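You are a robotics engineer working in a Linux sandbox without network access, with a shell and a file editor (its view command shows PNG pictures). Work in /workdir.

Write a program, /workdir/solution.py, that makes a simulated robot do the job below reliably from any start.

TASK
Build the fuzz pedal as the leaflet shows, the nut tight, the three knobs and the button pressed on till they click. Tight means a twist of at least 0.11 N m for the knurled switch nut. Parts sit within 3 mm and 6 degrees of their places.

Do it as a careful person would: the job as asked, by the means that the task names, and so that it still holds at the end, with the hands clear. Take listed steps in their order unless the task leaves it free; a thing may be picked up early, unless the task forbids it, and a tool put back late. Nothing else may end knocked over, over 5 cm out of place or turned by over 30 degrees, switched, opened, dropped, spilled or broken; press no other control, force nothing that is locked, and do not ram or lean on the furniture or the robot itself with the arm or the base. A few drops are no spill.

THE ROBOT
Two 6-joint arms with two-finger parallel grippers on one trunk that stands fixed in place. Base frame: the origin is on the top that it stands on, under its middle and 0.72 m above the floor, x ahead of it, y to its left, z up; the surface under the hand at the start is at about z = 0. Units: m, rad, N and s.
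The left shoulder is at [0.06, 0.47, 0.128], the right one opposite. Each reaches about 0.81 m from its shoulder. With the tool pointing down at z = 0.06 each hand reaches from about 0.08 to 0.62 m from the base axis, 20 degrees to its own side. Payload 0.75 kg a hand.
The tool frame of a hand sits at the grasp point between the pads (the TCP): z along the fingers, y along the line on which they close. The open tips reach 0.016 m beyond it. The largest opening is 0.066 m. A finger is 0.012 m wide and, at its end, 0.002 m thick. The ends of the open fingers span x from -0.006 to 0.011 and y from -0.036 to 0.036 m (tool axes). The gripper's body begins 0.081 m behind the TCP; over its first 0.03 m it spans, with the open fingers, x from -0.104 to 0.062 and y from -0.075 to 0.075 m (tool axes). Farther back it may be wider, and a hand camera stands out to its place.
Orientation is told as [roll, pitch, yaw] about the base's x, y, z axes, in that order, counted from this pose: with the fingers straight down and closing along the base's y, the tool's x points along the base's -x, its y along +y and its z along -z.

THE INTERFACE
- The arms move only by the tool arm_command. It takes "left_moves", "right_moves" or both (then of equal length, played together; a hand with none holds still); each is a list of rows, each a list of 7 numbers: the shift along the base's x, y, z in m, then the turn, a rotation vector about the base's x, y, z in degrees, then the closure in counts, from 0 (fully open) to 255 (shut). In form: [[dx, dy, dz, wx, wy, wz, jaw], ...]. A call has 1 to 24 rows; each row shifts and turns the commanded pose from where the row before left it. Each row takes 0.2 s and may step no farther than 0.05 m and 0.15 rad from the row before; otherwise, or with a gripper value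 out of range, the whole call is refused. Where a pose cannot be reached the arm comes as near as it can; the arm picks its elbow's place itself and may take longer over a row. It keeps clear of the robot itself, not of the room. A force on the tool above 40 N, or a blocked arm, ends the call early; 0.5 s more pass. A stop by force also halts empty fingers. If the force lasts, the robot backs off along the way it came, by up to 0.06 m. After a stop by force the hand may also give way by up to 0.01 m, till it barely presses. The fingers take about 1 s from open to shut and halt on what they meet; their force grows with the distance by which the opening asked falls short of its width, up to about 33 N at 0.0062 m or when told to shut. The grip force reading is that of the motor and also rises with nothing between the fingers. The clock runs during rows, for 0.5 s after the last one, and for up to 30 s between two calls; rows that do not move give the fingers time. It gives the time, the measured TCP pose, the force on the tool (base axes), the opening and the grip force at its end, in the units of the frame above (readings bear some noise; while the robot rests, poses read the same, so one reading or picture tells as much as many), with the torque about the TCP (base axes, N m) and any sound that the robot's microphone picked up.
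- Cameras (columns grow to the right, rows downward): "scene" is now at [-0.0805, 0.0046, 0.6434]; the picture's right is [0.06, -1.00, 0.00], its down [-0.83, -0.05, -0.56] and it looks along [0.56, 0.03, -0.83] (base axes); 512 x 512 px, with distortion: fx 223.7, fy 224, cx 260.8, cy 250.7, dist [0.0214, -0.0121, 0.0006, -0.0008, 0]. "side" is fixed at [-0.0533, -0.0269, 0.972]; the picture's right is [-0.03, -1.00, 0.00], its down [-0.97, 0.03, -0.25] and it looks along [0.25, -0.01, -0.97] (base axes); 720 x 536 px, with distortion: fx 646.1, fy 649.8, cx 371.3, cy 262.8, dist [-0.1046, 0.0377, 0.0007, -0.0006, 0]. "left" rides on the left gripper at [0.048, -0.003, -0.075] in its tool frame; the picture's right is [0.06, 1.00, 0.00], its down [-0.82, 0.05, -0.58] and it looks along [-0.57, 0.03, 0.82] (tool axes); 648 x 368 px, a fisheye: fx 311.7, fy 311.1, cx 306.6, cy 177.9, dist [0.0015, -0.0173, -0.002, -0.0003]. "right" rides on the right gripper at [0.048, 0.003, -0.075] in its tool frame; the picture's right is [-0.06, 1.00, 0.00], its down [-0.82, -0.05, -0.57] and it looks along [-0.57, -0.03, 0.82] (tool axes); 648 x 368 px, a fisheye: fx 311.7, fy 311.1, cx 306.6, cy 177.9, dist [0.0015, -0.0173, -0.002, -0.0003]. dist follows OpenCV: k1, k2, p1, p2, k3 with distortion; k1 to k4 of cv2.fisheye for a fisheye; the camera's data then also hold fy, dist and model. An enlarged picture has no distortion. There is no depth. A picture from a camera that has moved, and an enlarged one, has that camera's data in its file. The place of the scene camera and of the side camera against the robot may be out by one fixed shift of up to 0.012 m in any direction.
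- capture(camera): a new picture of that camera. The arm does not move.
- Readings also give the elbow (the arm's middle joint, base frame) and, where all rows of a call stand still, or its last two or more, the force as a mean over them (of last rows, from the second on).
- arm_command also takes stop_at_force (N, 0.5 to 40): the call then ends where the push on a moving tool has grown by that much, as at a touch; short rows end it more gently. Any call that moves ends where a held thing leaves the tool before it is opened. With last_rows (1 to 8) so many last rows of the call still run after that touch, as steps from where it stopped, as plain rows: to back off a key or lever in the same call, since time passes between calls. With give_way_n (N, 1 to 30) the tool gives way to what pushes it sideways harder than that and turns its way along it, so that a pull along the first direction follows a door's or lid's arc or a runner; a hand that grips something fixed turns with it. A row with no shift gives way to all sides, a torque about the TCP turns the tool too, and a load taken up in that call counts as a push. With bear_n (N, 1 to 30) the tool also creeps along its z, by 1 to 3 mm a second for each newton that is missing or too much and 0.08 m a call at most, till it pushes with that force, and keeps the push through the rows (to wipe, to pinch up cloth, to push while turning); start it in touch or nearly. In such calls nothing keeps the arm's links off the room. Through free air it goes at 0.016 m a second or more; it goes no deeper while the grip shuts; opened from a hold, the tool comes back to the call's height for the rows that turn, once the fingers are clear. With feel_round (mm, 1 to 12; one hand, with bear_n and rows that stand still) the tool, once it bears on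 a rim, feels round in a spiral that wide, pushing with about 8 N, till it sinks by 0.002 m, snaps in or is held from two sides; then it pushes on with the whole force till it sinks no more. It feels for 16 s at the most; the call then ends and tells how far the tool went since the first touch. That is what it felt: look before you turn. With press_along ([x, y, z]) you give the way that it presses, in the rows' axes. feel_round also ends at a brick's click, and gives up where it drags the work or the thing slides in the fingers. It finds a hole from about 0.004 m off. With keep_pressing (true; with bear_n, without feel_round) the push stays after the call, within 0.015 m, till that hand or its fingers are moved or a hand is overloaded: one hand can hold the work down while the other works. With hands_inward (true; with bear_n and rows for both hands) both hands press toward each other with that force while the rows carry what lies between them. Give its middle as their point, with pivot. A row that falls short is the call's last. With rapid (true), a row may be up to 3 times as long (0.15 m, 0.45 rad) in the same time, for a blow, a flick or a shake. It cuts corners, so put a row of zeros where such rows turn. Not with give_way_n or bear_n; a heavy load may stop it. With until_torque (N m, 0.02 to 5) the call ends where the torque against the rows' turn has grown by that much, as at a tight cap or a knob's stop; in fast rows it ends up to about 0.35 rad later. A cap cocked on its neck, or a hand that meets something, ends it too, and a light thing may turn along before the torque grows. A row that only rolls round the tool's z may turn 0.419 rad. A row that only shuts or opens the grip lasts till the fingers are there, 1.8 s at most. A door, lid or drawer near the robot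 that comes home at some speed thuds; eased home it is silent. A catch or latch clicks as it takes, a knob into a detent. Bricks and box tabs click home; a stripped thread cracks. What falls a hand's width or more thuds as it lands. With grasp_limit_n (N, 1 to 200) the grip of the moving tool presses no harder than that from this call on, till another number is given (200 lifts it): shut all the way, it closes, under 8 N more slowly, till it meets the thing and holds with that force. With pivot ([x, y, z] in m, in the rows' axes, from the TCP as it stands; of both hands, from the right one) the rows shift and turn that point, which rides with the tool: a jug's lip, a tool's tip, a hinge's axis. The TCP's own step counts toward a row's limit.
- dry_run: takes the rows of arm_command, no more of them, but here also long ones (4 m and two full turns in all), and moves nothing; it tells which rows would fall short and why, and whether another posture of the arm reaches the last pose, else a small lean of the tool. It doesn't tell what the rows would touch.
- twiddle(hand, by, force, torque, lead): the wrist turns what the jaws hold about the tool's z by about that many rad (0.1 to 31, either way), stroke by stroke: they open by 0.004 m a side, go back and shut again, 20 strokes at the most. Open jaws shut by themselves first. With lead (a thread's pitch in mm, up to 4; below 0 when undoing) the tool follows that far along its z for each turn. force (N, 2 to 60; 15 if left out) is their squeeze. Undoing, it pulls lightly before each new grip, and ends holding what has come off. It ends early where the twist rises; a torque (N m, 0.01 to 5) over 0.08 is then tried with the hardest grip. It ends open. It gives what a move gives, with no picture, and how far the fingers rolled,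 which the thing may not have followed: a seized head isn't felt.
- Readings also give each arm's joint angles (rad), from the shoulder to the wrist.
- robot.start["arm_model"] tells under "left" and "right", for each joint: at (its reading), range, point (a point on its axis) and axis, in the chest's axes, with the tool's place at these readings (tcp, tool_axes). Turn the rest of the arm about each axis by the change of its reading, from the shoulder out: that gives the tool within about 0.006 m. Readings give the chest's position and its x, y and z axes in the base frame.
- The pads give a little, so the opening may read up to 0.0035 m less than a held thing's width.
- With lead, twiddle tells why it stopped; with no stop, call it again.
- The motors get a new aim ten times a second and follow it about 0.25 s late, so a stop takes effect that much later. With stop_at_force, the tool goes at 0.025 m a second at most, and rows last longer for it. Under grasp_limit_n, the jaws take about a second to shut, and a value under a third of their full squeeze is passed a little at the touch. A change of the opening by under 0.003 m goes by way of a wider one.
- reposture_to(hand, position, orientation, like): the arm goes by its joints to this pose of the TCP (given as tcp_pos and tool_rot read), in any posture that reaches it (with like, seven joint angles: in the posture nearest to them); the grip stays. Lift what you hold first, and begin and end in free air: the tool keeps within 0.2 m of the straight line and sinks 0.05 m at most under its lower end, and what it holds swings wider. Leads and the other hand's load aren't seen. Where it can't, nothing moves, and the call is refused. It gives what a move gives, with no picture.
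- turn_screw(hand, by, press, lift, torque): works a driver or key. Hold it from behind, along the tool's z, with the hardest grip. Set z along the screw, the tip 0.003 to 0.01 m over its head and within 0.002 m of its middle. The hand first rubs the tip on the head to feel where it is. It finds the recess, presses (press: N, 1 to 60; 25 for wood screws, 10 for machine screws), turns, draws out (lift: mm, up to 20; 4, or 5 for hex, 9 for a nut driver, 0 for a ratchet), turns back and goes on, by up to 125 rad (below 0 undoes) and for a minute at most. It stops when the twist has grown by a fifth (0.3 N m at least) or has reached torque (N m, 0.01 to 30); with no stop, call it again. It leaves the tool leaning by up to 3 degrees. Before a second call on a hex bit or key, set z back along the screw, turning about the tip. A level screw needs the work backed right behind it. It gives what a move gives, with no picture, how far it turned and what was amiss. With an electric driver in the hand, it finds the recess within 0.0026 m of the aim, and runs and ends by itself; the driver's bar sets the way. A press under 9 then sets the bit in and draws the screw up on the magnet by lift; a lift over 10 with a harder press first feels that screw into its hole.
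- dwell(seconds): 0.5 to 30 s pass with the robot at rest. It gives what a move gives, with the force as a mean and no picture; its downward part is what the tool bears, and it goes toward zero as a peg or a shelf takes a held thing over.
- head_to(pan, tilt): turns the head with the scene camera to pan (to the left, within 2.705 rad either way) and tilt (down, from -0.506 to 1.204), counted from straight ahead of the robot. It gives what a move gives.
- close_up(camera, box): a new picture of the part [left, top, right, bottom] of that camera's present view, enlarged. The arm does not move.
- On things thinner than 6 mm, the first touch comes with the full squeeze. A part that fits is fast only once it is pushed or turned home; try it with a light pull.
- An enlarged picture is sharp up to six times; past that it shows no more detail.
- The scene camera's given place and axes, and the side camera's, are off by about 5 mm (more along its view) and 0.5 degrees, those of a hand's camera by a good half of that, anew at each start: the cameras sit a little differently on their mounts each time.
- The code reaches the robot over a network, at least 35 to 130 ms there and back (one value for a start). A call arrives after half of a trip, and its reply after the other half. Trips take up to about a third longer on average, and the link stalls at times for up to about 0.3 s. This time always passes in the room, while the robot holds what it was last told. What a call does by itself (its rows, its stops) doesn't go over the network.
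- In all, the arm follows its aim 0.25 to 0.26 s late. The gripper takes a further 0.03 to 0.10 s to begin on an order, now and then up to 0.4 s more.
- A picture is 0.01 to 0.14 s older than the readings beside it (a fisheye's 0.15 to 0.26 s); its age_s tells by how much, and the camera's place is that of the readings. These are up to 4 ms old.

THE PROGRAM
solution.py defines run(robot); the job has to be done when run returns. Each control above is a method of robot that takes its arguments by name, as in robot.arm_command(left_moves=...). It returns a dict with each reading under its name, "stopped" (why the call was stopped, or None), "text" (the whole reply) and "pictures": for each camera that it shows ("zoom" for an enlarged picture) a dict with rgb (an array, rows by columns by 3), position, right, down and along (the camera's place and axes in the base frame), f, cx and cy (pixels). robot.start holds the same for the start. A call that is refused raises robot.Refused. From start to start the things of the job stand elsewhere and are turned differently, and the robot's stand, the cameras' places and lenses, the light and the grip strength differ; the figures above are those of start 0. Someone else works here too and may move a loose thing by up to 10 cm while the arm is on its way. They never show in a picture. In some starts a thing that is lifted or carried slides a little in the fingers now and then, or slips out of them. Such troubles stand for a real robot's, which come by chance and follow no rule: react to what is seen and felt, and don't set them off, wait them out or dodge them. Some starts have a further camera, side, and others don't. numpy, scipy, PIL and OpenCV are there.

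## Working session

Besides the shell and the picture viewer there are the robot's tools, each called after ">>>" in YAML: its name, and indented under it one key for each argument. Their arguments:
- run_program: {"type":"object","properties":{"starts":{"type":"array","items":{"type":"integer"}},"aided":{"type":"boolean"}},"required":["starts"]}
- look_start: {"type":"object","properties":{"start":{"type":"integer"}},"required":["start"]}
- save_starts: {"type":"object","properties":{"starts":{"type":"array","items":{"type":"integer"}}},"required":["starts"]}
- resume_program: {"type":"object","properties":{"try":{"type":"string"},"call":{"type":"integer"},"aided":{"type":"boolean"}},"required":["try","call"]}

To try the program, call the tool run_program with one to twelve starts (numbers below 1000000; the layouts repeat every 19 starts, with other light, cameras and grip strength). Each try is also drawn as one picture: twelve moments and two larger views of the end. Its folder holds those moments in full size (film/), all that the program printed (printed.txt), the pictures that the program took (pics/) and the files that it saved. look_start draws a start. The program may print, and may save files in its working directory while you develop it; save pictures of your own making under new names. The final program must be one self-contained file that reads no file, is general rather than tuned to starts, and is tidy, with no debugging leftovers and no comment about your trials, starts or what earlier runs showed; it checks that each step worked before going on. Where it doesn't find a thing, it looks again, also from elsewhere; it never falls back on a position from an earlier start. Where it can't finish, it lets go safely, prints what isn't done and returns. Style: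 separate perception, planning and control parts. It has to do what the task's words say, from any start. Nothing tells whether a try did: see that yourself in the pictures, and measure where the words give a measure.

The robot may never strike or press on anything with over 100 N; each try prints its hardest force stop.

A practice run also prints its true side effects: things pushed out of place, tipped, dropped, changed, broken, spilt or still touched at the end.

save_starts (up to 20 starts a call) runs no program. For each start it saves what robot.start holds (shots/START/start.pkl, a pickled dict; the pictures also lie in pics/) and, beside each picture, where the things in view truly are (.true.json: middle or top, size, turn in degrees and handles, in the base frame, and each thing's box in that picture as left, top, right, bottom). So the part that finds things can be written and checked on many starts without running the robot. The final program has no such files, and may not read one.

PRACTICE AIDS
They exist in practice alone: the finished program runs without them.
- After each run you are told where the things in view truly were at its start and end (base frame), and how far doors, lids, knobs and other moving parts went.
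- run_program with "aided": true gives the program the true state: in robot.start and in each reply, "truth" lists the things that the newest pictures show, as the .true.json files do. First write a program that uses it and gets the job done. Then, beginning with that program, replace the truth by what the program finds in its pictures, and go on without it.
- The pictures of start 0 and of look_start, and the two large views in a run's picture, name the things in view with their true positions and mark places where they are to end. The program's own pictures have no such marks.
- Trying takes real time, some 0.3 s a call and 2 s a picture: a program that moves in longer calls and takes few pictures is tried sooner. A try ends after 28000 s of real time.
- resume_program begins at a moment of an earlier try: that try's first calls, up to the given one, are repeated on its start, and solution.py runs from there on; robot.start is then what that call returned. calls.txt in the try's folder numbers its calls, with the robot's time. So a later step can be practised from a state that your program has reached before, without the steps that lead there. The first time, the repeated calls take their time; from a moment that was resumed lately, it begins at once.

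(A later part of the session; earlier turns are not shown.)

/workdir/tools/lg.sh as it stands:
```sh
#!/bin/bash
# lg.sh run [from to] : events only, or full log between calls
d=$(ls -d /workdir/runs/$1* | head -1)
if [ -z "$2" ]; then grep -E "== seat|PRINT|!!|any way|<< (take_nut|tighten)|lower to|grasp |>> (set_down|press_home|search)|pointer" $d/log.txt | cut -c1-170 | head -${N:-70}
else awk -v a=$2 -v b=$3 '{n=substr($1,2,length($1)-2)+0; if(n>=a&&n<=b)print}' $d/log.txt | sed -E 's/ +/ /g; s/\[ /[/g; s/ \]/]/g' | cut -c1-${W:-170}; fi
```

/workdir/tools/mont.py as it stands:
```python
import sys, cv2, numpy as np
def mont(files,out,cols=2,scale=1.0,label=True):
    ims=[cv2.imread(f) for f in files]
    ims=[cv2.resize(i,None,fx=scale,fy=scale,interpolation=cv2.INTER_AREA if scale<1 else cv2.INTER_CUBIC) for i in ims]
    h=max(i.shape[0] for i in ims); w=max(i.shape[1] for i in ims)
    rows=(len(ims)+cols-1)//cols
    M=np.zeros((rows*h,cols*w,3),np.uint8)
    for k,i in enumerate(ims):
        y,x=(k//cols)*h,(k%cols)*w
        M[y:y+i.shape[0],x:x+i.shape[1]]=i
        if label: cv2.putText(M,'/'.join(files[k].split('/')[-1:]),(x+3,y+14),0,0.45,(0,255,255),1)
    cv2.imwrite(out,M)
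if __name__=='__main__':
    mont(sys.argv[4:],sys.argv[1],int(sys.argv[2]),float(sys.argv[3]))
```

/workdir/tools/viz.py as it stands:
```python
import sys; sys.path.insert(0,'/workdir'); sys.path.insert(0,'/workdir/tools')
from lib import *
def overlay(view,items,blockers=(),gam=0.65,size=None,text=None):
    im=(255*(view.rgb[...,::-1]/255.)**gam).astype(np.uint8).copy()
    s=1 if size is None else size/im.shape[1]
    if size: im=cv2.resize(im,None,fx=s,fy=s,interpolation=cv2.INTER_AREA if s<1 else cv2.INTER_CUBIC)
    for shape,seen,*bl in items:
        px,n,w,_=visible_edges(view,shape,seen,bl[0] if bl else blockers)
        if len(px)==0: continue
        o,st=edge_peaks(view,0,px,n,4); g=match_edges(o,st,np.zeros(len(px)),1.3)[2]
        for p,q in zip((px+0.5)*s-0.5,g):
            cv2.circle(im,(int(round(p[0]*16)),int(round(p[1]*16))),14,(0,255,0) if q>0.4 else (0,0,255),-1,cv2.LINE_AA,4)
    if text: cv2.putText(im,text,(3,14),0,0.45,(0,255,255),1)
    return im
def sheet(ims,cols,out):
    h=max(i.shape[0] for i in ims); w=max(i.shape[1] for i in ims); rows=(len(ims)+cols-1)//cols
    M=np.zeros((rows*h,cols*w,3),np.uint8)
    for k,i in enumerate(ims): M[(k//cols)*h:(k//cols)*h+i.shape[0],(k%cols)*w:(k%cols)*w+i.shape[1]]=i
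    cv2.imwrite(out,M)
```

>>> run_program:
  starts: [7,11,12,14,15,16]
  aided: true

```text
start 7: the simulator could not run this start; take another

start 11: the program ran to its end; ended at 103 s after 59 calls; force stops 0; side effects: none; picture: runs/033_start11/film.png
truly, at the start (base frame, m): pedal base middle [0.383, -0.111, 0.029], turned -92.0 degrees; block battery middle [0.371, -0.009, 0.009], turned -164.0 degrees; circuit board middle [0.216, 0.059, 0.017], turned -46.0 degrees; pedal shell middle [0.263, 0.38, 0.02], turned -86.0 degrees; nylon washer middle [0.21, -0.12, 0.017], turned -90.0 degrees; knurled switch nut middle [0.191, -0.311, 0.004], turned 54.0 degrees; footswitch button middle [0.185, -0.269, 0.01], turned -3.0 degrees; blue pedal knob middle [0.114, 0.045, 0.008], turned -180.0 degrees; red pedal knob middle [0.386, -0.276, 0.008], turned 155.0 degrees; cream pedal knob middle [0.375, -0.203, 0.008], turned -161.0 degrees; pickup leaflet middle [0.554, 0.405, 0.133], turned -90.0 degrees; boom microphone middle [0.43, -0.17, 0.287], turned 90.0 degrees; case board middle [0.251, 0.259, 0.008], turned -97.0 degrees; knob board middle [0.24, -0.175, 0.008], turned -90.0 degrees
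truly, at the end (base frame, m): pedal base middle [0.247, -0.017, 0.029], turned -59.0 degrees; block battery middle [0.371, -0.009, 0.009], turned -164.0 degrees; circuit board middle [0.216, 0.059, 0.017], turned -46.0 degrees; pedal shell middle [0.263, 0.38, 0.02], turned -86.0 degrees; nylon washer middle [0.21, -0.12, 0.017], turned -90.0 degrees; knurled switch nut middle [0.191, -0.311, 0.004], turned 54.0 degrees; footswitch button middle [0.185, -0.269, 0.01], turned -3.0 degrees; blue pedal knob middle [0.114, 0.045, 0.008], turned -180.0 degrees; red pedal knob middle [0.386, -0.276, 0.008], turned 155.0 degrees; cream pedal knob middle [0.375, -0.203, 0.008], turned -161.0 degrees; knob board middle [0.24, -0.175, 0.008], turned -90.0 degrees; case board middle [0.251, 0.259, 0.008], turned -97.0 degrees; pickup leaflet middle [0.554, 0.405, 0.133], turned -90.0 degrees; boom microphone middle [0.43, -0.17, 0.287], turned 90.0 degrees; pedal leaflet middle [0.554, -0.02, 0.133], turned -90.0 degrees
[54] row 1 steps farther than a row can; nothing moved
[54] row 1 steps farther than a row can; nothing moved
[54] row 1 steps farther than a row can; nothing moved
[54] row 1 steps farther than a row can; nothing moved
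[54] row 1 steps farther than a row can; nothing moved
dev abort
calls 54 t 103 real 156

start 12: the simulator could not run this start; take another

start 14: the simulator could not run this start; take another

start 15: the simulator could not run this start; take another

start 16: the simulator could not run this start; take another
```

```bash
cd /workdir; ls runs | tail -8; df -h . | tail -1; free -m; W=170 tools/lg.sh 033_start11 30 70; tail -12 runs/033_start11/calls.txt | cut -c1-400
```

```text
032_start16
032_start7
033_start11
033_start12
033_start14
033_start15
033_start16
033_start7
/dev/vda        252G  6.0G   76G   8% /
               total        used        free      shared  buff/cache   available
Mem:            3987         360        3206          13         660        3626
Swap:              0           0           0
[30] t=52 r 7 [-1.3 -0.8 -30.3] p [206. -27.1 42.6] F [0.5, 1.6, 2.1] Tz -0.08 w 17.6 33.4 
[30] lower from [-0.6 -0.4 11.4 -0. 0.1 0.1]
[31] t=54 r 3 [2.3 -0.7 -2.9] p [206.1 -26.4 39.] F [1.1, 3.7, 2.8] Tz -0.06 w 17.6 33.3 
[32] t=55 r 3 [0.2 -0.3 -3.5] p [206.4 -27. 36.2] F [0.0, 4.0, 4.1] Tz -0.09 w 17.6 33.3 
[33] t=56 r 3 [0. 2. -1.4] p [206.2 -27.3 34.5] F [-2.0, -7.5, 3.9] Tz -0.04 w 17.6 32.8 
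[34] t=57 r 3 [-0.9 -1.8 -4.5] p [206.5 -27.6 33.6] F [0.2, 6.3, 12.0] Tz -0.06 w 17.6 32.6 
[34] push 7.6
[34] lower to HELD -15.0 [0.3 -0.3 2.4 -0.1 0. -0.1]
[35] t=58 r 2 [0.1 1.9 9.9] p [206.5 -27.6 33.7] F [1.7, 4.4, -1.1] Tz -0.02 w 17.6 32.4 
[36] t=59 r 1 [0. 0. 0.] p [206.5 -27.6 33.8] F [1.7, 4.6, -0.5] Tz 0.02 w 24.7 0.1 
[37] t=61 r 7 [-6.3 7. 48.5] p [201.7 -21.7 73.5] F [-0.7, 0.0, -8.3] Tz 0.06 w 24.7 0.1 
[37] >> recognise base
[38] fit base 0.76 264 chi 0 f565 innov [-1. -0.9 -0.5 -0.1 1.3 -0.3] sd [2.5 2.5 2.3 5. 5. 5.] 0.5s
[38] fit base 0.33 115 chi 1284 f565 innov [-1.1 -0.8 -0.6 1.9 0.4 179.7] sd [2.5 2.5 2.3 5. 5. 5.] 0.4s
[38] << recognise True
[38] == step base t=61
[38] >> prepare_base
[39] t=65 r 9 [41.3 5.5 54.5] p [243.2 -12.5 127.8] F [-1.2, -1.7, -7.6] Tz 0.06 w 24.7 0.0 
[40] fit base 0.72 280 chi 2 f742 innov [-0.8 1.5 0.1 0.4 -0.3 -0.2] sd [2.5 2. 1.5 0.5 0.4 0.4] 0.2s
[41] t=70 r 17 [27.8 -423.8 63.8] p [269.9 -434. 205.7] F [4.9, 1.4, -2.5] Tz -0.01 w 24.7 0.0 
[42] t=74 l 17 [-27. -429. -79.1] p [244.8 17.1 113.6] F [-5.7, 11.2, -0.7] Tz -0.09 w 66.0 0.0 
[43] fit left 0.99 137 chi 1 f511 innov [2.2 0.7 1.9 -0.1 0.2 0.1] sd [3.5 3.5 3.5 0.4 0.4 0.4] 0.1s
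[44] fit base 0.77 311 chi 4 f363 innov [-7.6 2.4 2.5 -2.6 2.2 3.6] sd [15.8 13.2 13.8 2.3 2.8 2.8] 0.7s
[44] == step battery t=74
[44] >> pick battery
[44] grasp battery ('right', 'cost 6.1 open 62 z in part', array([0., 0., -1.]), 'cam side', array([-0.3, 1.])) 1.5s
[45] t=81 l 18 [16.2 430.2 90.3] p [261.6 441.1 206.5] F [1.9, -1.2, -6.7] Tz 0.03 w 66.0 0.0 
[46] t=85 r 13 [-55.2 382.5 -3.9] p [213.6 -54.7 201.6] F [-6.1, -14.5, -6.7] Tz 0.01 w 61.2 0.1 
[47] t=88 r 15 [155. 45.3 -99.1] p [368.8 -9.1 100.3] F [-9.5, -14.3, -3.2] Tz 0.03 w 61.2 0.1 
[47] >> recognise battery
[48] fit battery 0.77 128 chi 3 f896 innov [-5.1 6.8 -2.5 10.4 1.9 -0.8] sd [7.2 5.9 4.2 8. 8. 4.1] 0.4s
[48] fit battery 0.57 95 chi 1881 f896 innov [-5.4 3. 2.5 0.7 -3.1 178.8] sd [7.2 5.9 4.2 8. 8. 4.1] 0.4s
[48] << recognise True
[48] grasp battery ('right', 'cost 7.1 open 62 z in part', array([-0. , -0.17, -0.98]), 'cam side', array([-0.3, 1.])) 1.1s
[49] t=93 r 6 [0.6 1.1 -37.9] p [370.1 -10.3 49.5] F [11.0, 16.5, -1.3] Tz 0.01 w 61.2 0.1 
[50] fit battery 0.59 99 chi 45 f1093 innov [1.6 2.1 -4.7 2.9 -1.6 -0.1] sd [1.6 1.4 1.2 0.4 0.9 0.3] 0.2s
[50] >> recognise battery
[51] fit battery 0.60 100 chi 44 f1074 innov [1.6 2.1 -4.7 2.8 -1.7 -0.1] sd [1.6 1.4 1.3 0.4 0.9 0.3] 0.2s
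[51] fit battery 0.51 85 chi 182364 f1074 innov [0. 2.1 -4.4 0.4 4.7 -179.8] sd [1.6 1.4 1.3 0.4 0.9 0.3] 0.2s
[52] any way battery 0.76 tilt 175 3.0s
[52] << recognise True
[53] t=101 r 20 [-102.4 -34.7 2.6] p [269.2 -43.3 59.1] F [5.8, 12.0, -3.6] Tz -0.22 w 61.2 0.0 
[54] t=103 r 20 [-297.1 -230. -17.3] p [215.2 -69.5 59.1] F [5.1, 11.0, -5.2] Tz -0.21 w 61.2 0.0 right hand out of reach, approached as far as the arm can: row 5 (row 5:
[54] !! trouble Refused('row 1 steps farther than a row can; nothing moved')
[54] PRINT row 1 steps farther than a row can; nothing moved
[54] >> recover
[54] PRINT row 1 steps farther than a row can; nothing moved
[54] >> recover
[54] PRINT row 1 steps farther than a row can; nothing moved
[54] >> recover
[54] PRINT row 1 steps farther than a row can; nothing moved
[54] PRINT row 1 steps farther than a row can; nothing moved
43 73.7 s close_up
44 74.0 s close_up
45 81.2 s arm_command
46 84.8 s arm_command
47 88.4 s arm_command
48 88.5 s close_up
49 92.9 s arm_command
50 93.0 s close_up
51 93.3 s close_up
52 93.8 s close_up
53 101.3 s arm_command
54 102.9 s arm_command
```

```bash
cd /workdir; cat tools/harness.py; cat tools/off.py; cat src/50_kinematics.py
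```

```text
"""Dev-only: logging, overlays, checkpoints."""
import sys, os, pickle, time, traceback; sys.path.insert(0,'/workdir'); sys.path.insert(0,'/workdir/tools')
import lib
from lib import *
from viz import overlay
np.set_printoptions(linewidth=200,suppress=True,precision=2)
TRUE={'base':'pedal base','battery':'block battery','board':'circuit board','shell':'pedal shell','washer':'nylon washer','nut':'knurled switch nut','button':'footswitch button','red':'red pedal knob','cream':'cream pedal knob','blue':'blue pedal knob'}
LOG=open('log.txt','w'); os.makedirs('ov',exist_ok=True)
def log(*a): print(f'[{P.n}]',*a,file=LOG,flush=True)
class Proxy:
    n=0; truth={}; t=0
    def bind(s,robot): s.r=robot; s.start=robot.start; s.Refused=robot.Refused; s.note(robot.start); return s
    def note(s,r):
        s.t=r.get('t',s.t)
        for t in r.get('truth') or []:
            if isinstance(t,dict): s.truth[t['name']]=t
    def __getattr__(s,k):
        if k.startswith('__') or k in('r','start','Refused'): raise AttributeError(k)
        def call(**kw):
            r=getattr(s.r,k)(**kw); s.n+=1; s.note(r)
            if k not in('close_up','capture'):
                h=kw.get('hand') or ('left' if 'left_moves' in kw else 'right'); rows=kw.get(h+'_moves')
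                o={a:b for a,b in kw.items() if not a.endswith('moves')}
                extra=[l for l in r['text'].split('\n') if l.strip() and not l.startswith(('t:','left_','right_','chest','head pan','left joints','right joints'))]
                log(f"t={r['t']:.0f}",k if k!='arm_command' else '',h[0],len(rows or ()),(np.sum(rows,0)[:3]*1000).round(1) if rows else '',o or '','p',(np.array(r[h+'_tcp_pos'])*1000).round(1),'F',r[h+'_force'],'Tz',r[h+'_torque'][2],'w',round(r[h+'_gripper_width']*1000,1),r[h+'_finger_force'],r['stopped'] or '',' | '.join(extra)[:400])
            return r
        return call
    def __reduce__(s): return (getP,())
P=Proxy()
def getP(): return P
def mmdeg(e): return np.r_[e[:3]/MM,e[3:]/DEG].round(1)
_fit=HandCamera.fit; _look=HandCamera.look; ITEMS=[]
def fit(self,view,name,*a,**k):
    t=time.time(); prior=self.belief.pose(name,self.name); sd=np.sqrt(np.diag(self.belief.doubt(name,self.name))); bl=self.blockers(name); f=_fit(self,view,name,*a,**k)
    log('   fit',name,f'{f.score:.2f} {f.support:.0f} chi {self.surprise(name,f):.0f} f{view.f:.0f}','innov',mmdeg(offset(prior,f.seen)),'sd',mmdeg(sd),f'{time.time()-t:.1f}s')
    if ITEMS and ITEMS[0][0] is not view: ITEMS.clear()
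    ITEMS.append((view,self.belief.shapes[name],f.seen,bl,f'{name} {f.score:.2f}'))
    cv2.imwrite(f'ov/{P.n:03d}.jpg',overlay(view,[i[1:4] for i in ITEMS],text=f'{P.n} '+' '.join(i[4] for i in ITEMS)))
    return f
HandCamera.fit=fit
_cg=lib.choose_grasp
def cg(belief,name,*a,**k):
    t=time.time(); g=_cg(belief,name,*a,**k)
    log("   grasp",name,None if g is None else (g.hand,f"cost {g.cost:.1f} open {g.opening:.0f} z in part",g.tool[:3,2].round(2),"cam side",(belief.pose(name)@g.tool)[:2,0].round(1)),f"{time.time()-t:.1f}s"); return g
lib.choose_grasp=cg
MOVES=[]; _send=Arm.send
def send(self,aims,still=0,sense=np.zeros(6),**o):
    rec=dict(h=self.hand,q0=self.angles.copy(),a0=self.aim.copy(),aims=np.array(aims),still=still,o=o,load=self.load,sag=self.friction.sag.copy(),drag=self.friction.drag.copy(),n=P.n)
    try: return _send(self,aims,still,sense,**o)
    finally:
        rec.update(q1=self.angles.copy(),F=self.force,T=self.torque,push=self.push,stop=self.reply['stopped']); pickle.dump(rec,MOVEF); MOVEF.flush()
        if self.push>2: log(f'   push {self.push:.1f}')
MOVEF=open('moves.pkl','wb'); Arm.send=send
def checkpoint(job,tag,extra=None):
    st=P.start; P.start=None
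    pickle.dump((job,extra,P.n),open(f'cp_{tag}.pkl','wb')); P.start=st; log('== checkpoint',tag); print('cp',tag,P.n)
def restore(run,tag):
    job,extra,P.n=pickle.load(open(f'/workdir/runs/{run}/cp_{tag}.pkl','rb')); return job,extra
def true_pose(name):
    t=P.truth[TRUE[name]]; T=pose(t['centre'],rot(EZ*t['yaw']*DEG)); return T@pose([-.001*(name=='battery'),0,-t['size'][2]/2]),t['tilt']
def fake_survey(job,names=None):
    P.head_to(pan=0.0,tilt=1.1); P.capture(camera='scene'); B=job.belief; rng=np.random.default_rng(0)
    for n in names or PARTS:
        if TRUE[n] not in P.truth: print('no truth',n); continue
        T,tilt=true_pose(n); B.shapes[n]=PARTS[n].shape; B.place(n,None,T,spread(3*MM,np.array([1+tilt,1+tilt,3])*DEG))
    if names: return
    ex=spread(.1*MM,.01*DEG)
    for n,k,sh in(('knob tray','knob board',tray_shape(170,130)),('case tray','case board',tray_shape(200,180))):
        t=P.truth[k]; B.shapes[n]=sh; B.place(n,None,pose([*t['centre'][:2],0],rot(EZ*t['yaw']*DEG)),ex)
    B.shapes['mic']=pillar((33,215,350),(28,350,470)); B.place('mic',None,pose([*P.truth['boom microphone']['centre'][:2],0]),ex)
    B.shapes['leaflets']=leaflet_shape(); B.place('leaflets',None,pose([P.truth['pedal leaflet']['centre'][0]-.1,0,0]),ex)
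def rel(job,n):
    B=job.belief; return mmdeg(offset(B.pose('base')@seat_of(n),B.pose(n)))
def true_rel(n):
    return mmdeg(offset(true_pose('base')[0]@seat_of(n),true_pose(n)[0])),true_pose(n)[1],P.truth[TRUE[n]]['foot_top_z']
def calib(job):
    B=job.belief
    for h in HANDS: log('   calib',h,'bias',(B.local[h+' bias']*1000).round(),'flange',mmdeg(offset(pose(),B.local[h])),'sd',mmdeg(np.sqrt(np.diag(B.covariance[B.block[h],B.block[h]]))),'cam',(B.local[h+' camera'][:3,3]*1000).round(1))
# ---- tracing of the job
def trace(cls,*names):
    for n in names:
        def mk(n,f):
            def g(self,*a,**k):
                log('>>',n,*[x for x in a if isinstance(x,str)]); r=f(self,*a,**k)
                if isinstance(r,(bool,np.bool_,float)): log('<<',n,r if isinstance(r,(bool,np.bool_)) else round(r*1000,2))
                return r
            return g
        setattr(cls,n,mk(n,getattr(cls,n)))
trace(Job,'pick','deliver','set_down','insert','press_home','screw_nut','take_nut','tighten','recover','search','prepare_base')
trace(HandCamera,'recognise','find_among')
def wrapm(cls,n):
    def deco(h):
        f=getattr(cls,n); setattr(cls,n,lambda self,*a,**k:h(f,self,*a,**k))
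    return deco
def tr(n):
    try: e,t,z=true_rel(n); return f'true {e} tilt {t}'
    except KeyError: return ''
@wrapm(Job,'lower')
def _(f,s,frame,lowest):
    n=s.arm.load; log('   lower from',mmdeg(offset(frame,s.belief.pose(n)))); r=f(s,frame,lowest); log('   lower to' if r else '   lower to HELD',round(lowest*1000,1),mmdeg(offset(frame,s.belief.pose(n)))); return r
@wrapm(Job,'line_up')
def _(f,s,n,seat,h,tol):
    r=f(s,n,seat,h,tol); log('   lined up',n,r,mmdeg(offset(seat(),s.belief.pose(n))),tr(n)); return r
@wrapm(Job,'tighten')
def _(f,s):
    r=f(s); log('== seat fast',r,'bear',s.bearing,tr('nut')); return r
@wrapm(HandCamera,'colour_of')
def _(f,s,v,n,seen):
    r=f(s,v,n,seen); log('   colour',n,r); return r
@wrapm(Arm,'roll')
def _(f,s,*a,**k):
    r=f(s,*a,**k)
    try: log('   roll',round(a[0],2),'Tz',s.torque[2],'nut',(P.truth[TRUE['nut']]['yaw']-P.truth[TRUE['base']]['yaw'])%360,'base',P.truth[TRUE['base']]['yaw'],P.truth[TRUE['base']]['centre'])
    except KeyError: pass
    return r
@wrapm(HandCamera,'turn_of')
def _(f,s,n):
    r=f(s,n); log('   turn of',n,round(r/DEG,1)); return r
@wrapm(Job,'check_seat')
def _(f,s,n,clicked):
    try: f(s,n,clicked)
    finally: log('== seat',n,'clicked',clicked,mmdeg(offset(s.seat(n),s.belief.pose(n))),tr(n),n in s.done)
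@wrapm(Job,'advance')
def _(f,s,n):
    st=P.start; P.start=None; pickle.dump((s,None,P.n),open(f'cp_{P.n}.pkl','wb')); P.start=st; log('== step',n,f't={P.t:.0f}')
    try: f(s,n)
    except Exception as e: log('!! trouble',repr(e)); raise
@wrapm(HandCamera,'any_way_round')
def _(f,s,view,n):
    t=time.time(); r=f(s,view,n); log('   any way',n,f'{r.score:.2f} tilt {tilt_of(s.belief.pose(s.name)@r.seen)/DEG:.0f} {time.time()-t:.1f}s')
    cv2.imwrite(f'ov/{P.n:03d}w.jpg',overlay(view,[(s.belief.shapes[n],r.seen,s.blockers(n))],text=f'{P.n} any {n} {r.score:.2f}')); return r
_pt=lib.pointer_turn
def pt(*a): r=_pt(*a); log('   pointer',np.round(r,2)); return r
lib.pointer_turn=pt
@wrapm(Survey,'update')
def _(f,s,table,*a):
    pickle.dump(([(v.rgb,v.f,v.centre,v.frame) for v in table.views],table.camera),open(f'map_{P.n}.pkl','wb'))
    t=time.time(); f(s,table,*a); B=s.belief
    im=np.clip(np.exp(table.colour[...,2:]+np.dstack([table.colour[...,1],0*table.colour[...,0],table.colour[...,0]]))*100,0,255).astype(np.uint8)*table.known[...,None]
    im=np.ascontiguousarray(im[::-1,::-1]); out=[]
    for n in PARTS:
        if n in B.shapes:
            m=apply(B.pose(n),B.shapes[n].middle()); c=table.cells(m[None])[0]; cv2.putText(im,n,(int(1039-c[1]),int(639-c[0])),0,.45,(0,255,255),1)
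            if TRUE[n] in P.truth: out.append(f"{n} {((m-P.truth[TRUE[n]]['centre'])*1000).round().astype(int)}")
        else: out.append(n+' MISSING')
    cv2.imwrite(f'ov/{P.n:03d}map.jpg',im); log('   survey',*out,f'{time.time()-t:.1f}s')
_print=print
SAID=[]
class Abort(BaseException): pass
def lprint(*a):
    a=[str(x).replace('; the commanded pose is now the measured one','').replace('; trying again','') for x in a]
    _print(f'[{P.n}]',*a); log('PRINT',*a); SAID.append(a[0][:40])
    if SAID.count(SAID[-1])>=4 or len(SAID)>14 or P.n>1100: raise Abort
lib.print=lprint
def patch(job):
    job.__dict__.setdefault('bearing',16)
def dev_run(robot,resume=None):
    P.bind(robot); t=time.time()
    try:
        if resume:
            job,_=restore(*resume); patch(job); job.work(); job.let_go(); print(job.remaining())
        else: lib.run(P)
    except Abort: print('dev abort')
    except Exception: print(traceback.format_exc()[-900:]); log(traceback.format_exc())
    print(f'calls {P.n} t {P.t:.0f} real {time.time()-t:.0f}')
"""Offline access to checkpoints."""
import sys,os,tempfile; sys.path.insert(0,'/workdir/tools'); os.chdir(tempfile.mkdtemp())
from harness import *
import glob
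def cp(run,n):
    run=os.path.basename(glob.glob(f'/workdir/runs/{run}*')[0]); return restore(run,n)[0]
# ======================================================================================
# Planning: kinematics
# ======================================================================================

DOWN = np.diag([-1.0, 1.0, -1.0])


def read_pose(readings, hand):
    turn = Rotation.from_euler("xyz", readings[hand + "_tool_rot"]).as_matrix()
    return pose(readings[hand + "_tcp_pos"], turn @ DOWN)


class Chain:
    """The six joints of one arm, from the model that the robot gives of itself."""

    def __init__(self, start, hand):
        model = start["arm_model"][hand]
        self.used = [k for k, axis in enumerate(model["axis"]) if np.any(axis)]
        chest = pose(start["chest position"], np.array(start["chest axes"]).T)
        self.zero = np.array(model["at"])[self.used]
        self.low, self.high = np.array(model["range"])[self.used].T
        self.points = apply(chest, np.array(model["point"])[self.used])
        self.axes = unit(np.array(model["axis"])[self.used]) @ chest[:3, :3].T
        left, _, right = np.linalg.svd(np.array(model["tool_axes"]).T)
        self.tool = chest @ pose(model["tcp"], left @ right)

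    def links(self, angles):
        """The tool's pose, and a point on each joint's axis with that axis."""
        turn, shift = np.eye(3), np.zeros(3)
        points, axes = np.zeros((6, 3)), np.zeros((6, 3))
        for k, change in enumerate(angles - self.zero):
            points[k], axes[k] = turn @ self.points[k] + shift, turn @ self.axes[k]
            turn = turn @ rot(self.axes[k] * change)
            shift = points[k] - turn @ self.points[k]
        return pose(shift, turn) @ self.tool, points, axes

    def forward(self, angles):
        return self.links(angles)[0]

    def jacobian(self, angles):
        """The tool's pose, and its step (in its own axes) for a turn of each joint."""
        tool, points, axes = self.links(angles)
        return tool, np.c_[np.cross(axes, tool[:3, 3] - points) @ tool[:3, :3], axes @ tool[:3, :3]].T

    def solve(self, target, near):
        """Joint angles that reach the pose, found from a posture nearby; None if there are none."""
        angles = np.array(near, float)
        for _ in range(20):
            tool, slopes = self.jacobian(angles)
            error = offset(tool, target)
            if np.abs(error).max() < 2e-5:
                return angles
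            step = np.linalg.solve(slopes.T @ slopes + 1e-7 * np.eye(6), slopes.T @ error)
            angles += step * min(1.0, 0.5 / np.abs(step).max())
        return None

    def posture(self, target, near=None):
        """Joint angles for the pose with the elbow up and bent and every joint well in range, or None."""
        wrist = target[:3, 3] - 0.2 * target[:3, 2] - self.points[1]
        if np.linalg.norm(wrist) > 0.59:
            return None
        fresh = near is None
        if fresh:
            near = np.array([self.axes[0, 2] * np.arctan2(wrist[1], wrist[0]), 0.2, 1.6, 0.0, 1.3, 0.0])
            tool, slopes = self.jacobian(near)
            near[5] = np.sign(slopes[5, 5]) * yaw_of(inverse(tool) @ target)
        angles = self.solve(target, near)
        if angles is None:
            return None
        if fresh:
            angles[5] = wrap(angles[5])
        fits = np.all((angles > self.low + 0.15) & (angles < self.high - 0.15))
        return angles if fits and angles[2] > 0.55 and angles[4] > 0.25 else None

    def line(self, start, end, spacing=0.02):
        """Postures that take the tool straight from one to the other, the last joint turning evenly."""
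        first, last = (self.forward(np.r_[angles[:5], 0]) for angles in (start, end))
        count = 1 + int(max(np.linalg.norm(last[:3, 3] - first[:3, 3]) / spacing, np.abs(end - start).max() / 0.25))
        postures, near = [], np.r_[start[:5], 0]
        for share in np.arange(1, count + 1) / count:
            near = self.solve(blend(first, last, share), near)
            if near is None or np.any((near < self.low) | (near > self.high)):
                return None
            postures.append(near + (0, 0, 0, 0, 0, start[5] + share * (end[5] - start[5])))
        return postures
```

```bash
cd /workdir; for s in 7 12 14 15 16; do echo == $s; ls runs/033_start$s | head -20 | tr '\n' ' '; echo; tail -2 runs/033_start$s/log.txt | cut -c1-200; tail -3 runs/033_start$s/printed.txt 2>/dev/null| cut -c1-200; done; dmesg 2>/dev/null | tail -5; ls -la --time-style=full-iso runs/033_start7/log.txt runs/033_start12/log.txt runs/033_start1[1456]/log.txt; grep -a "^\[54\]" runs/033_start11/log.txt | head -2
```

```text
== 7
cp_113.pkl cp_126.pkl cp_157.pkl cp_17.pkl cp_170.pkl cp_212.pkl cp_225.pkl cp_24.pkl cp_256.pkl cp_37.pkl cp_491.pkl cp_505.pkl cp_529.pkl cp_58.pkl cp_81.pkl cp_91.pkl log.txt map_17.pkl map_81.pkl moves.pkl 
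[529] >> pick cream
[529]    grasp cream ('right', 'cost 2.9 open 31 z in part', array([ 0.17,  0.3 , -0.94]), 'cam side', array([-0.5, -0.8])) 4.2s
[69] the left hand was stopped in row 7 (left hand): the held thing left the tool
[70] the circuit board has left the fingers
== 12
cp_114.pkl cp_125.pkl cp_158.pkl cp_169.pkl cp_17.pkl cp_202.pkl cp_214.pkl cp_256.pkl cp_31.pkl cp_414.pkl cp_427.pkl cp_44.pkl cp_450.pkl cp_460.pkl cp_481.pkl cp_493.pkl cp_50.pkl cp_513.pkl cp_62.pkl cp_82.pkl 
[514] t=732  l 15 [ 61.4 163.8  50.7]  p [234.7 279.  161.1] F [6.0, -7.2, 0.5] Tz -0.03 w 23.0 0.0  
[515] t=736  l 17 [ 49.8 170.9  37. ]  p [282.7 449.7 198.5] F [-6.6, 1.0, -5.2] Tz -0.01 w 23.0 0.0  
== 14
cp_106.pkl cp_128.pkl cp_140.pkl cp_17.pkl cp_175.pkl cp_186.pkl cp_235.pkl cp_246.pkl cp_296.pkl cp_311.pkl cp_32.pkl cp_322.pkl cp_366.pkl cp_48.pkl cp_54.pkl cp_543.pkl cp_556.pkl cp_66.pkl cp_90.pkl log.txt 
[556] == step red t=718
[556] >> deliver red
[235] the washer does not sit right; taking it up again
[299] the right hand has no free way
== 15
cp_111.pkl cp_126.pkl cp_137.pkl cp_15.pkl cp_159.pkl cp_172.pkl cp_207.pkl cp_224.pkl cp_235.pkl cp_261.pkl cp_273.pkl cp_29.pkl cp_311.pkl cp_43.pkl cp_483.pkl cp_49.pkl cp_496.pkl cp_518.pkl cp_60.pkl cp_81.pkl 
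[524] t=740  r 17 [-89.8  15.5 -40.6]  p [  77.4 -186.9   53.1] F [1.2, -8.3, -0.4] Tz -0.03 w 31.3 0.1  
[525]    fit cream 0.85 123 chi 2 f1646 innov [-0.5  0.   0.1  0.3  0.6  0.1] sd [1.6 2.  1.1 0.5 0.4 6.7] 0.1s
[99] the circuit board cannot be taken as it seems to lie
[114] the circuit board cannot be taken as it seems to lie
[212] the washer is not where it was seen
== 16
cp_115.pkl cp_130.pkl cp_161.pkl cp_17.pkl cp_173.pkl cp_212.pkl cp_225.pkl cp_273.pkl cp_289.pkl cp_31.pkl cp_335.pkl cp_45.pkl cp_52.pkl cp_63.pkl cp_77.pkl cp_90.pkl log.txt map_17.pkl map_77.pkl moves.pkl 
[596] t=754  l 8 [0. 0. 0.] {'bear_n': 16, 'keep_pressing': True} p [225.2  16.6  49.4] F [-0.1, 1.0, 20.4] Tz -0.05 w 19.6 22.0  
[596]    push 14.7
[65] the left hand was stopped in row 10 (left hand): the held thing left the tool
[66] the battery has left the fingers
-rw-r--r-- 1 agent agent  6795 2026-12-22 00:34:56.919402103 +0000 runs/033_start11/log.txt
-rw-r--r-- 1 agent agent 66786 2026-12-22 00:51:07.468834059 +0000 runs/033_start12/log.txt
-rw-r--r-- 1 agent agent 69363 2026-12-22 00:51:17.510876061 +0000 runs/033_start14/log.txt
-rw-r--r-- 1 agent agent 65938 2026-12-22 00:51:15.181900951 +0000 runs/033_start15/log.txt
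-rw-r--r-- 1 agent agent 72963 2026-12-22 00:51:15.181900951 +0000 runs/033_start16/log.txt
-rw-r--r-- 1 agent agent 68686 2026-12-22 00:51:09.361900743 +0000 runs/033_start7/log.txt
[54] t=103  r 20 [-297.1 -230.   -17.3]  p [215.2 -69.5  59.1] F [5.1, 11.0, -5.2] Tz -0.21 w 61.2 0.0  right hand out of reach, approached as far as the arm can: row 5 (row 5: the arm can't take that pose from this posture; short by 0.006 m and 0.017 rad)
[54] !! trouble Refused('row 1 steps farther than a row can; nothing moved')
```

```bash
cd /workdir; python3 tools/mont.py /workdir/v/m.jpg 3 0.6 runs/033_start11/ov/048.jpg runs/033_start11/ov/050.jpg runs/033_start11/ov/052w.jpg; ls v/m.jpg
```

```text
v/m.jpg
```

View /workdir/v/m.jpg

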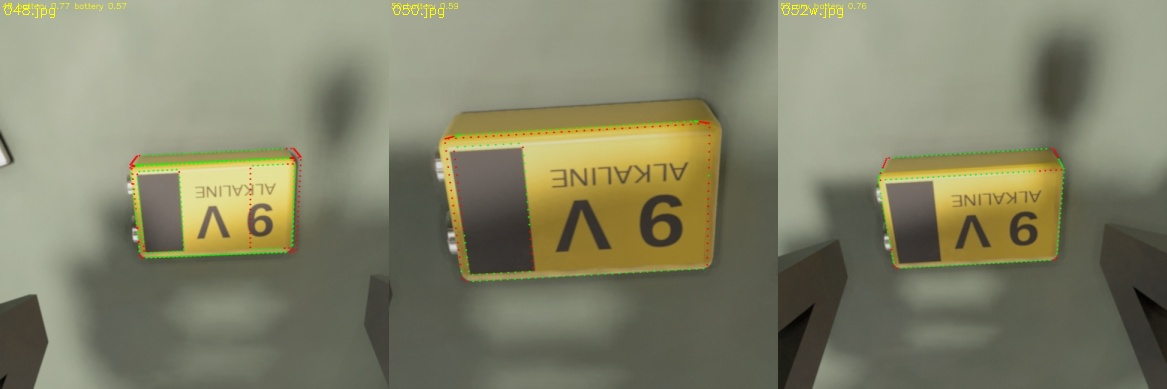

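```bash
cd /workdir; for s in 7 12 14 15 16; do echo == $s; grep -aE "== (step|seat)|trouble|PRINT" runs/033_start$s/log.txt | grep -av "== step" | cut -c1-170; grep -a "== step" runs/033_start$s/log.txt | awk '{printf "%s%s ", $1,$4}'; echo; done
```

```text
== 7
[58] == seat battery clicked False [ 1.6 -1.  -0.5 -0.   0.   1.1] true [ 2.  -0.   1.5  0.   0.   1. ] tilt 0 True
[69] !! trouble Trouble('the left hand was stopped in row 7 (left hand): the held thing left the tool; the commanded pose is now the measured one')
[69] PRINT the left hand was stopped in row 7 (left hand): the held thing left the tool
[70] PRINT the circuit board has left the fingers
[113] == seat board clicked False [-0.7  0.3  0.5 -0.3  0.1  0.6] true [-1.  1.  1.  0.  0.  1.] tilt 0 True
[157] == seat shell clicked False [ 0.2 -0.2 -0.3 -0.2  0.1 -0.8] true [ 1.  -0.   0.5  0.   0.  -1. ] tilt 0 True
[212] == seat washer clicked False [ -1.2   0.1   0.2  -0.1  -0.1 -14.5] true [  -1.4    0.     1.     0.     0.  -108. ] tilt 0 True
[256] == seat nut clicked False [   0.    -0.     5.7    0.     0.2 -105.1] true [ -0.4  -0.    6.5   0.    0.  131. ] tilt 0 False
[368] == seat fast False bear 16 true [   0.4   -0.1    1.5    0.     0.  -127. ] tilt 0
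[400] == seat fast True bear 16 true [ 0.   0.5  0.5  0.   0.  43. ] tilt 0
[421] == seat fast True bear 16 true [ 0.1  0.2  0.5  0.   0.  21. ] tilt 0
[438] == seat fast False bear 16 true [-0.2 -0.1  0.5  0.   0.  20. ] tilt 0
[453] == seat fast False bear 16 true [-0.2 -0.1  0.5  0.   0.  19. ] tilt 0
[469] == seat fast False bear 16 true [-0.5 -0.3  0.5  0.   0.  17. ] tilt 0
[485] == seat fast True bear 16 true [-1.   0.4  0.5  0.   0.  15. ] tilt 0
[529] == seat red clicked True [0.  0.1 0.4 0.1 0.2 0.4] true [ 1.3  0.5  1.   0.   0.  -1. ] tilt 0 True
[17]base [24]battery [37]battery [58]board [81]board [91]board [113]shell [126]shell [157]washer [170]washer [212]nut [225]nut [256]nut [491]red [505]red [529]cream 
== 12
[82] == seat battery clicked False [-0.8  0.7  0.1  0.2 -0.  -0.1] true [-0.9  1.1  1.5  0.   0.  -1. ] tilt 0 True
[114] == seat board clicked False [ 0.2  0.3  0.   0.1 -0.1  0.7] true [0.2 0.1 1.  0.  0.  1. ] tilt 0 True
[158] == seat shell clicked False [-0.3  0.  -0.4  0.2 -0.1  0.9] true [-1.   0.1  0.5  0.   0.   0. ] tilt 0 True
[202] == seat washer clicked False [  0.6   0.4   0.   -0.1   0.1 -89.7] true [ -0.1  -0.2   1.    0.   -0.  180. ] tilt 0 True
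[256] == seat nut clicked False [  0.4  -0.3   5.2   0.2   0.3 -30.1] true [  -1.1   -0.1    6.5    0.     0.  -156. ] tilt 0 False
[370] == seat fast True bear 16 true [  0.    0.9   1.5   0.    0.  -57. ] tilt 0
[391] == seat fast True bear 16 true [  -0.4   -0.     0.5    0.     0.  -167. ] tilt 0
[408] == seat fast True bear 16 true [  0.    0.    0.5   0.    0.  162. ] tilt 0
[450] == seat red clicked True [-0.1  0.2  0.3 -0.2  0.   0.9] true [0. 1. 1. 0. 0. 1.] tilt 0 True
[481] == seat cream clicked True [0.1 0.  0.7 0.3 0.4 0.5] true [-0.  1.  1.  0.  0.  1.] tilt 0 True
[513] == seat blue clicked True [ 0.4 -0.1  0.8  0.3 -0.   0. ] true [0.7 0.  1.  0.  0.  1. ] tilt 0 True
[17]base [31]base [44]base [50]battery [62]battery [82]board [93]board [114]shell [125]shell [158]washer [169]washer [202]nut [214]nut [256]nut [414]red [427]red [450]cream [460]cream [481]blue [493]blue [513]button 
== 14
[90] == seat battery clicked False [-0.9 -0.6 -0.4 -0.3 -0.   0. ] true [ 121.6 -208.1   -3.5    0.     0.   149. ] tilt 0 True
[128] == seat board clicked False [ 0.5 -0.8  0.2 -0.1 -0.2 -0.2] true [ -91.6 -210.5  -10.     0.     0.  -155. ] tilt 0 True
[175] == seat shell clicked False [-0.2 -0.7 -0.4 -0.  -0.1  0.1] true [ 186.2   -1.7    3.5    0.     0.  -116. ] tilt 0 True
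[235] PRINT the washer does not sit right; taking it up again
[235] == seat washer clicked False [  -0.6    0.2    9.3   25.6  -28.  -131.2] true [-136.3   36.1  -17.     0.     0.  -179. ] tilt 0 False
[296] == seat washer clicked False [  0.7   0.1   0.2  -0.    0.  -15.2] true [-136.3   36.1  -17.     0.     0.  -179. ] tilt 0 True
[299] !! trouble Trouble('the right hand has no free way')
[299] PRINT the right hand has no free way
[366] == seat nut clicked False [  0.1   0.    5.5  -0.1   0.8 -14.9] true [-237.6 -100.8  -35.5    0.     0.   -64. ] tilt 0 False
[483] == seat fast False bear 16 true [-237.6 -100.8  -35.5    0.     0.   -64. ] tilt 0
[506] == seat fast True bear 16 true [-237.6 -100.8  -35.5    0.     0.   -64. ] tilt 0
[521] == seat fast False bear 16 true [-237.6 -100.8  -35.5    0.     0.   -64. ] tilt 0
[537] == seat fast False bear 16 true [-237.6 -100.8  -35.5    0.     0.   -64. ] tilt 0
[17]base [32]base [48]base [54]battery [66]battery [90]board [106]board [128]shell [140]shell [175]washer [186]washer [235]washer [246]washer [296]nut [311]nut [322]nut [366]nut [543]red [556]red 
== 15
[81] == seat battery clicked False [-0.7  0.9 -0.4 -0.1  0.   0.2] true [-0.8  1.5  1.5  0.   0.   0. ] tilt 0 True
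[84] !! trouble Trouble('the circuit board cannot be taken as it seems to lie')
[84] PRINT the circuit board cannot be taken as it seems to lie
[99] !! trouble Trouble('the circuit board cannot be taken as it seems to lie')
[99] PRINT the circuit board cannot be taken as it seems to lie
[114] !! trouble Trouble('the circuit board cannot be taken as it seems to lie')
[114] PRINT the circuit board cannot be taken as it seems to lie
[159] == seat board clicked False [-0.6  0.9  0.2 -0.1  0.   0.2] true [-0.7  0.4  1.   0.   0.   0. ] tilt 0 True
[207] == seat shell clicked False [ 0.3 -1.  -0.3 -0.   0.1  0.2] true [ 0.5 -1.3  0.5  0.   0.   0. ] tilt 0 True
[212] !! trouble Trouble('the washer is not where it was seen')
[212] PRINT the washer is not where it was seen
[261] == seat washer clicked False [ 0.5 -0.3  0.1  0.   0.  60.4] true [  0.8  -0.3   1.    0.    0.  -17. ] tilt 0 True
[311] == seat nut clicked False [  0.    0.    5.6  -0.2   0.3 105.1] true [ -0.5  -0.8   6.5   0.    0.  120. ] tilt 0 False
[427] == seat fast False bear 16 true [  -0.3    0.     1.5    0.     0.  -163. ] tilt 0
[455] == seat fast True bear 16 true [ 1.1  0.   0.5  0.   0.  54. ] tilt 0
[477] == seat fast True bear 16 true [-0.   0.1  0.5  0.   0.   1. ] tilt 0
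[518] == seat red clicked True [-0.3 -0.2  0.7  0.4 -0.5  1.2] true [ 0.5 -0.3  1.   0.   0.   0. ] tilt 0 True
[15]base [29]base [43]base [49]battery [60]battery [81]board [96]board [111]board [126]board [137]board [159]shell [172]shell [207]washer [224]washer [235]washer [261]nut [273]nut [311]nut [483]red [496]red [518]cream 
== 16
[65] !! trouble Trouble('the left hand was stopped in row 10 (left hand): the held thing left the tool; the commanded pose is now the measured one')
[65] PRINT the left hand was stopped in row 10 (left hand): the held thing left the tool
[66] PRINT the battery has left the fingers
[115] == seat battery clicked False [-0.3 -0.6 -0.2 -0.4  0.2  0.1] true [0.  0.  1.5 0.  0.  0. ] tilt 0 True
[161] == seat board clicked False [-0.6 -0.3 -0.3 -0.1 -0.1 -0.5] true [-0.  0.  1.  0.  0. -1.] tilt 0 True
[212] == seat shell clicked False [-0.8  0.8 -0.2  0.1 -0.   0.1] true [0.  0.  0.5 0.  0.  0. ] tilt 0 True
[273] == seat washer clicked False [   0.6    0.     0.1   -0.    -0.1 -119.8] true [  1.  -1.   1.   0.   0. 153.] tilt 0 True
[335] == seat nut clicked False [  0.2  -0.    5.2   1.8  -1.2 -89.6] true [  0.    0.    6.5   0.    0.  -90. ] tilt 0 False
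[440] == seat fast False bear 16 true [  -0.    -0.1    1.5    0.     0.  -134. ] tilt 0
[455] == seat fast False bear 16 true [  -0.7   -0.     1.5    0.     0.  -135. ] tilt 0
[472] == seat fast False bear 16 true [   1.    -0.1    1.5    0.     0.  -134. ] tilt 0
[487] == seat fast False bear 16 true [   0.3   -0.1    1.5    0.     0.  -135. ] tilt 0
[503] == seat fast False bear 16 true [  -0.    -0.1    1.5    0.     0.  -134. ] tilt 0
[519] == seat fast False bear 16 true [   1.    -0.1    1.5    0.     0.  -134. ] tilt 0
[534] == seat fast False bear 16 true [  -0.7   -0.     1.5    0.     0.  -135. ] tilt 0
[550] == seat fast False bear 16 true [  -0.3    1.     1.5    0.     0.  -132. ] tilt 0
[567] == seat fast False bear 16 true [  -0.7    0.     1.5    0.     0.  -128. ] tilt 0
[582] == seat fast False bear 16 true [   0.3   -0.     1.5    0.     0.  -126. ] tilt 0
[17]base [31]base [45]base [52]battery [63]battery [77]battery [90]battery [115]board [130]board [161]shell [173]shell [212]washer [225]washer [273]nut [289]nut [335]nut 
```

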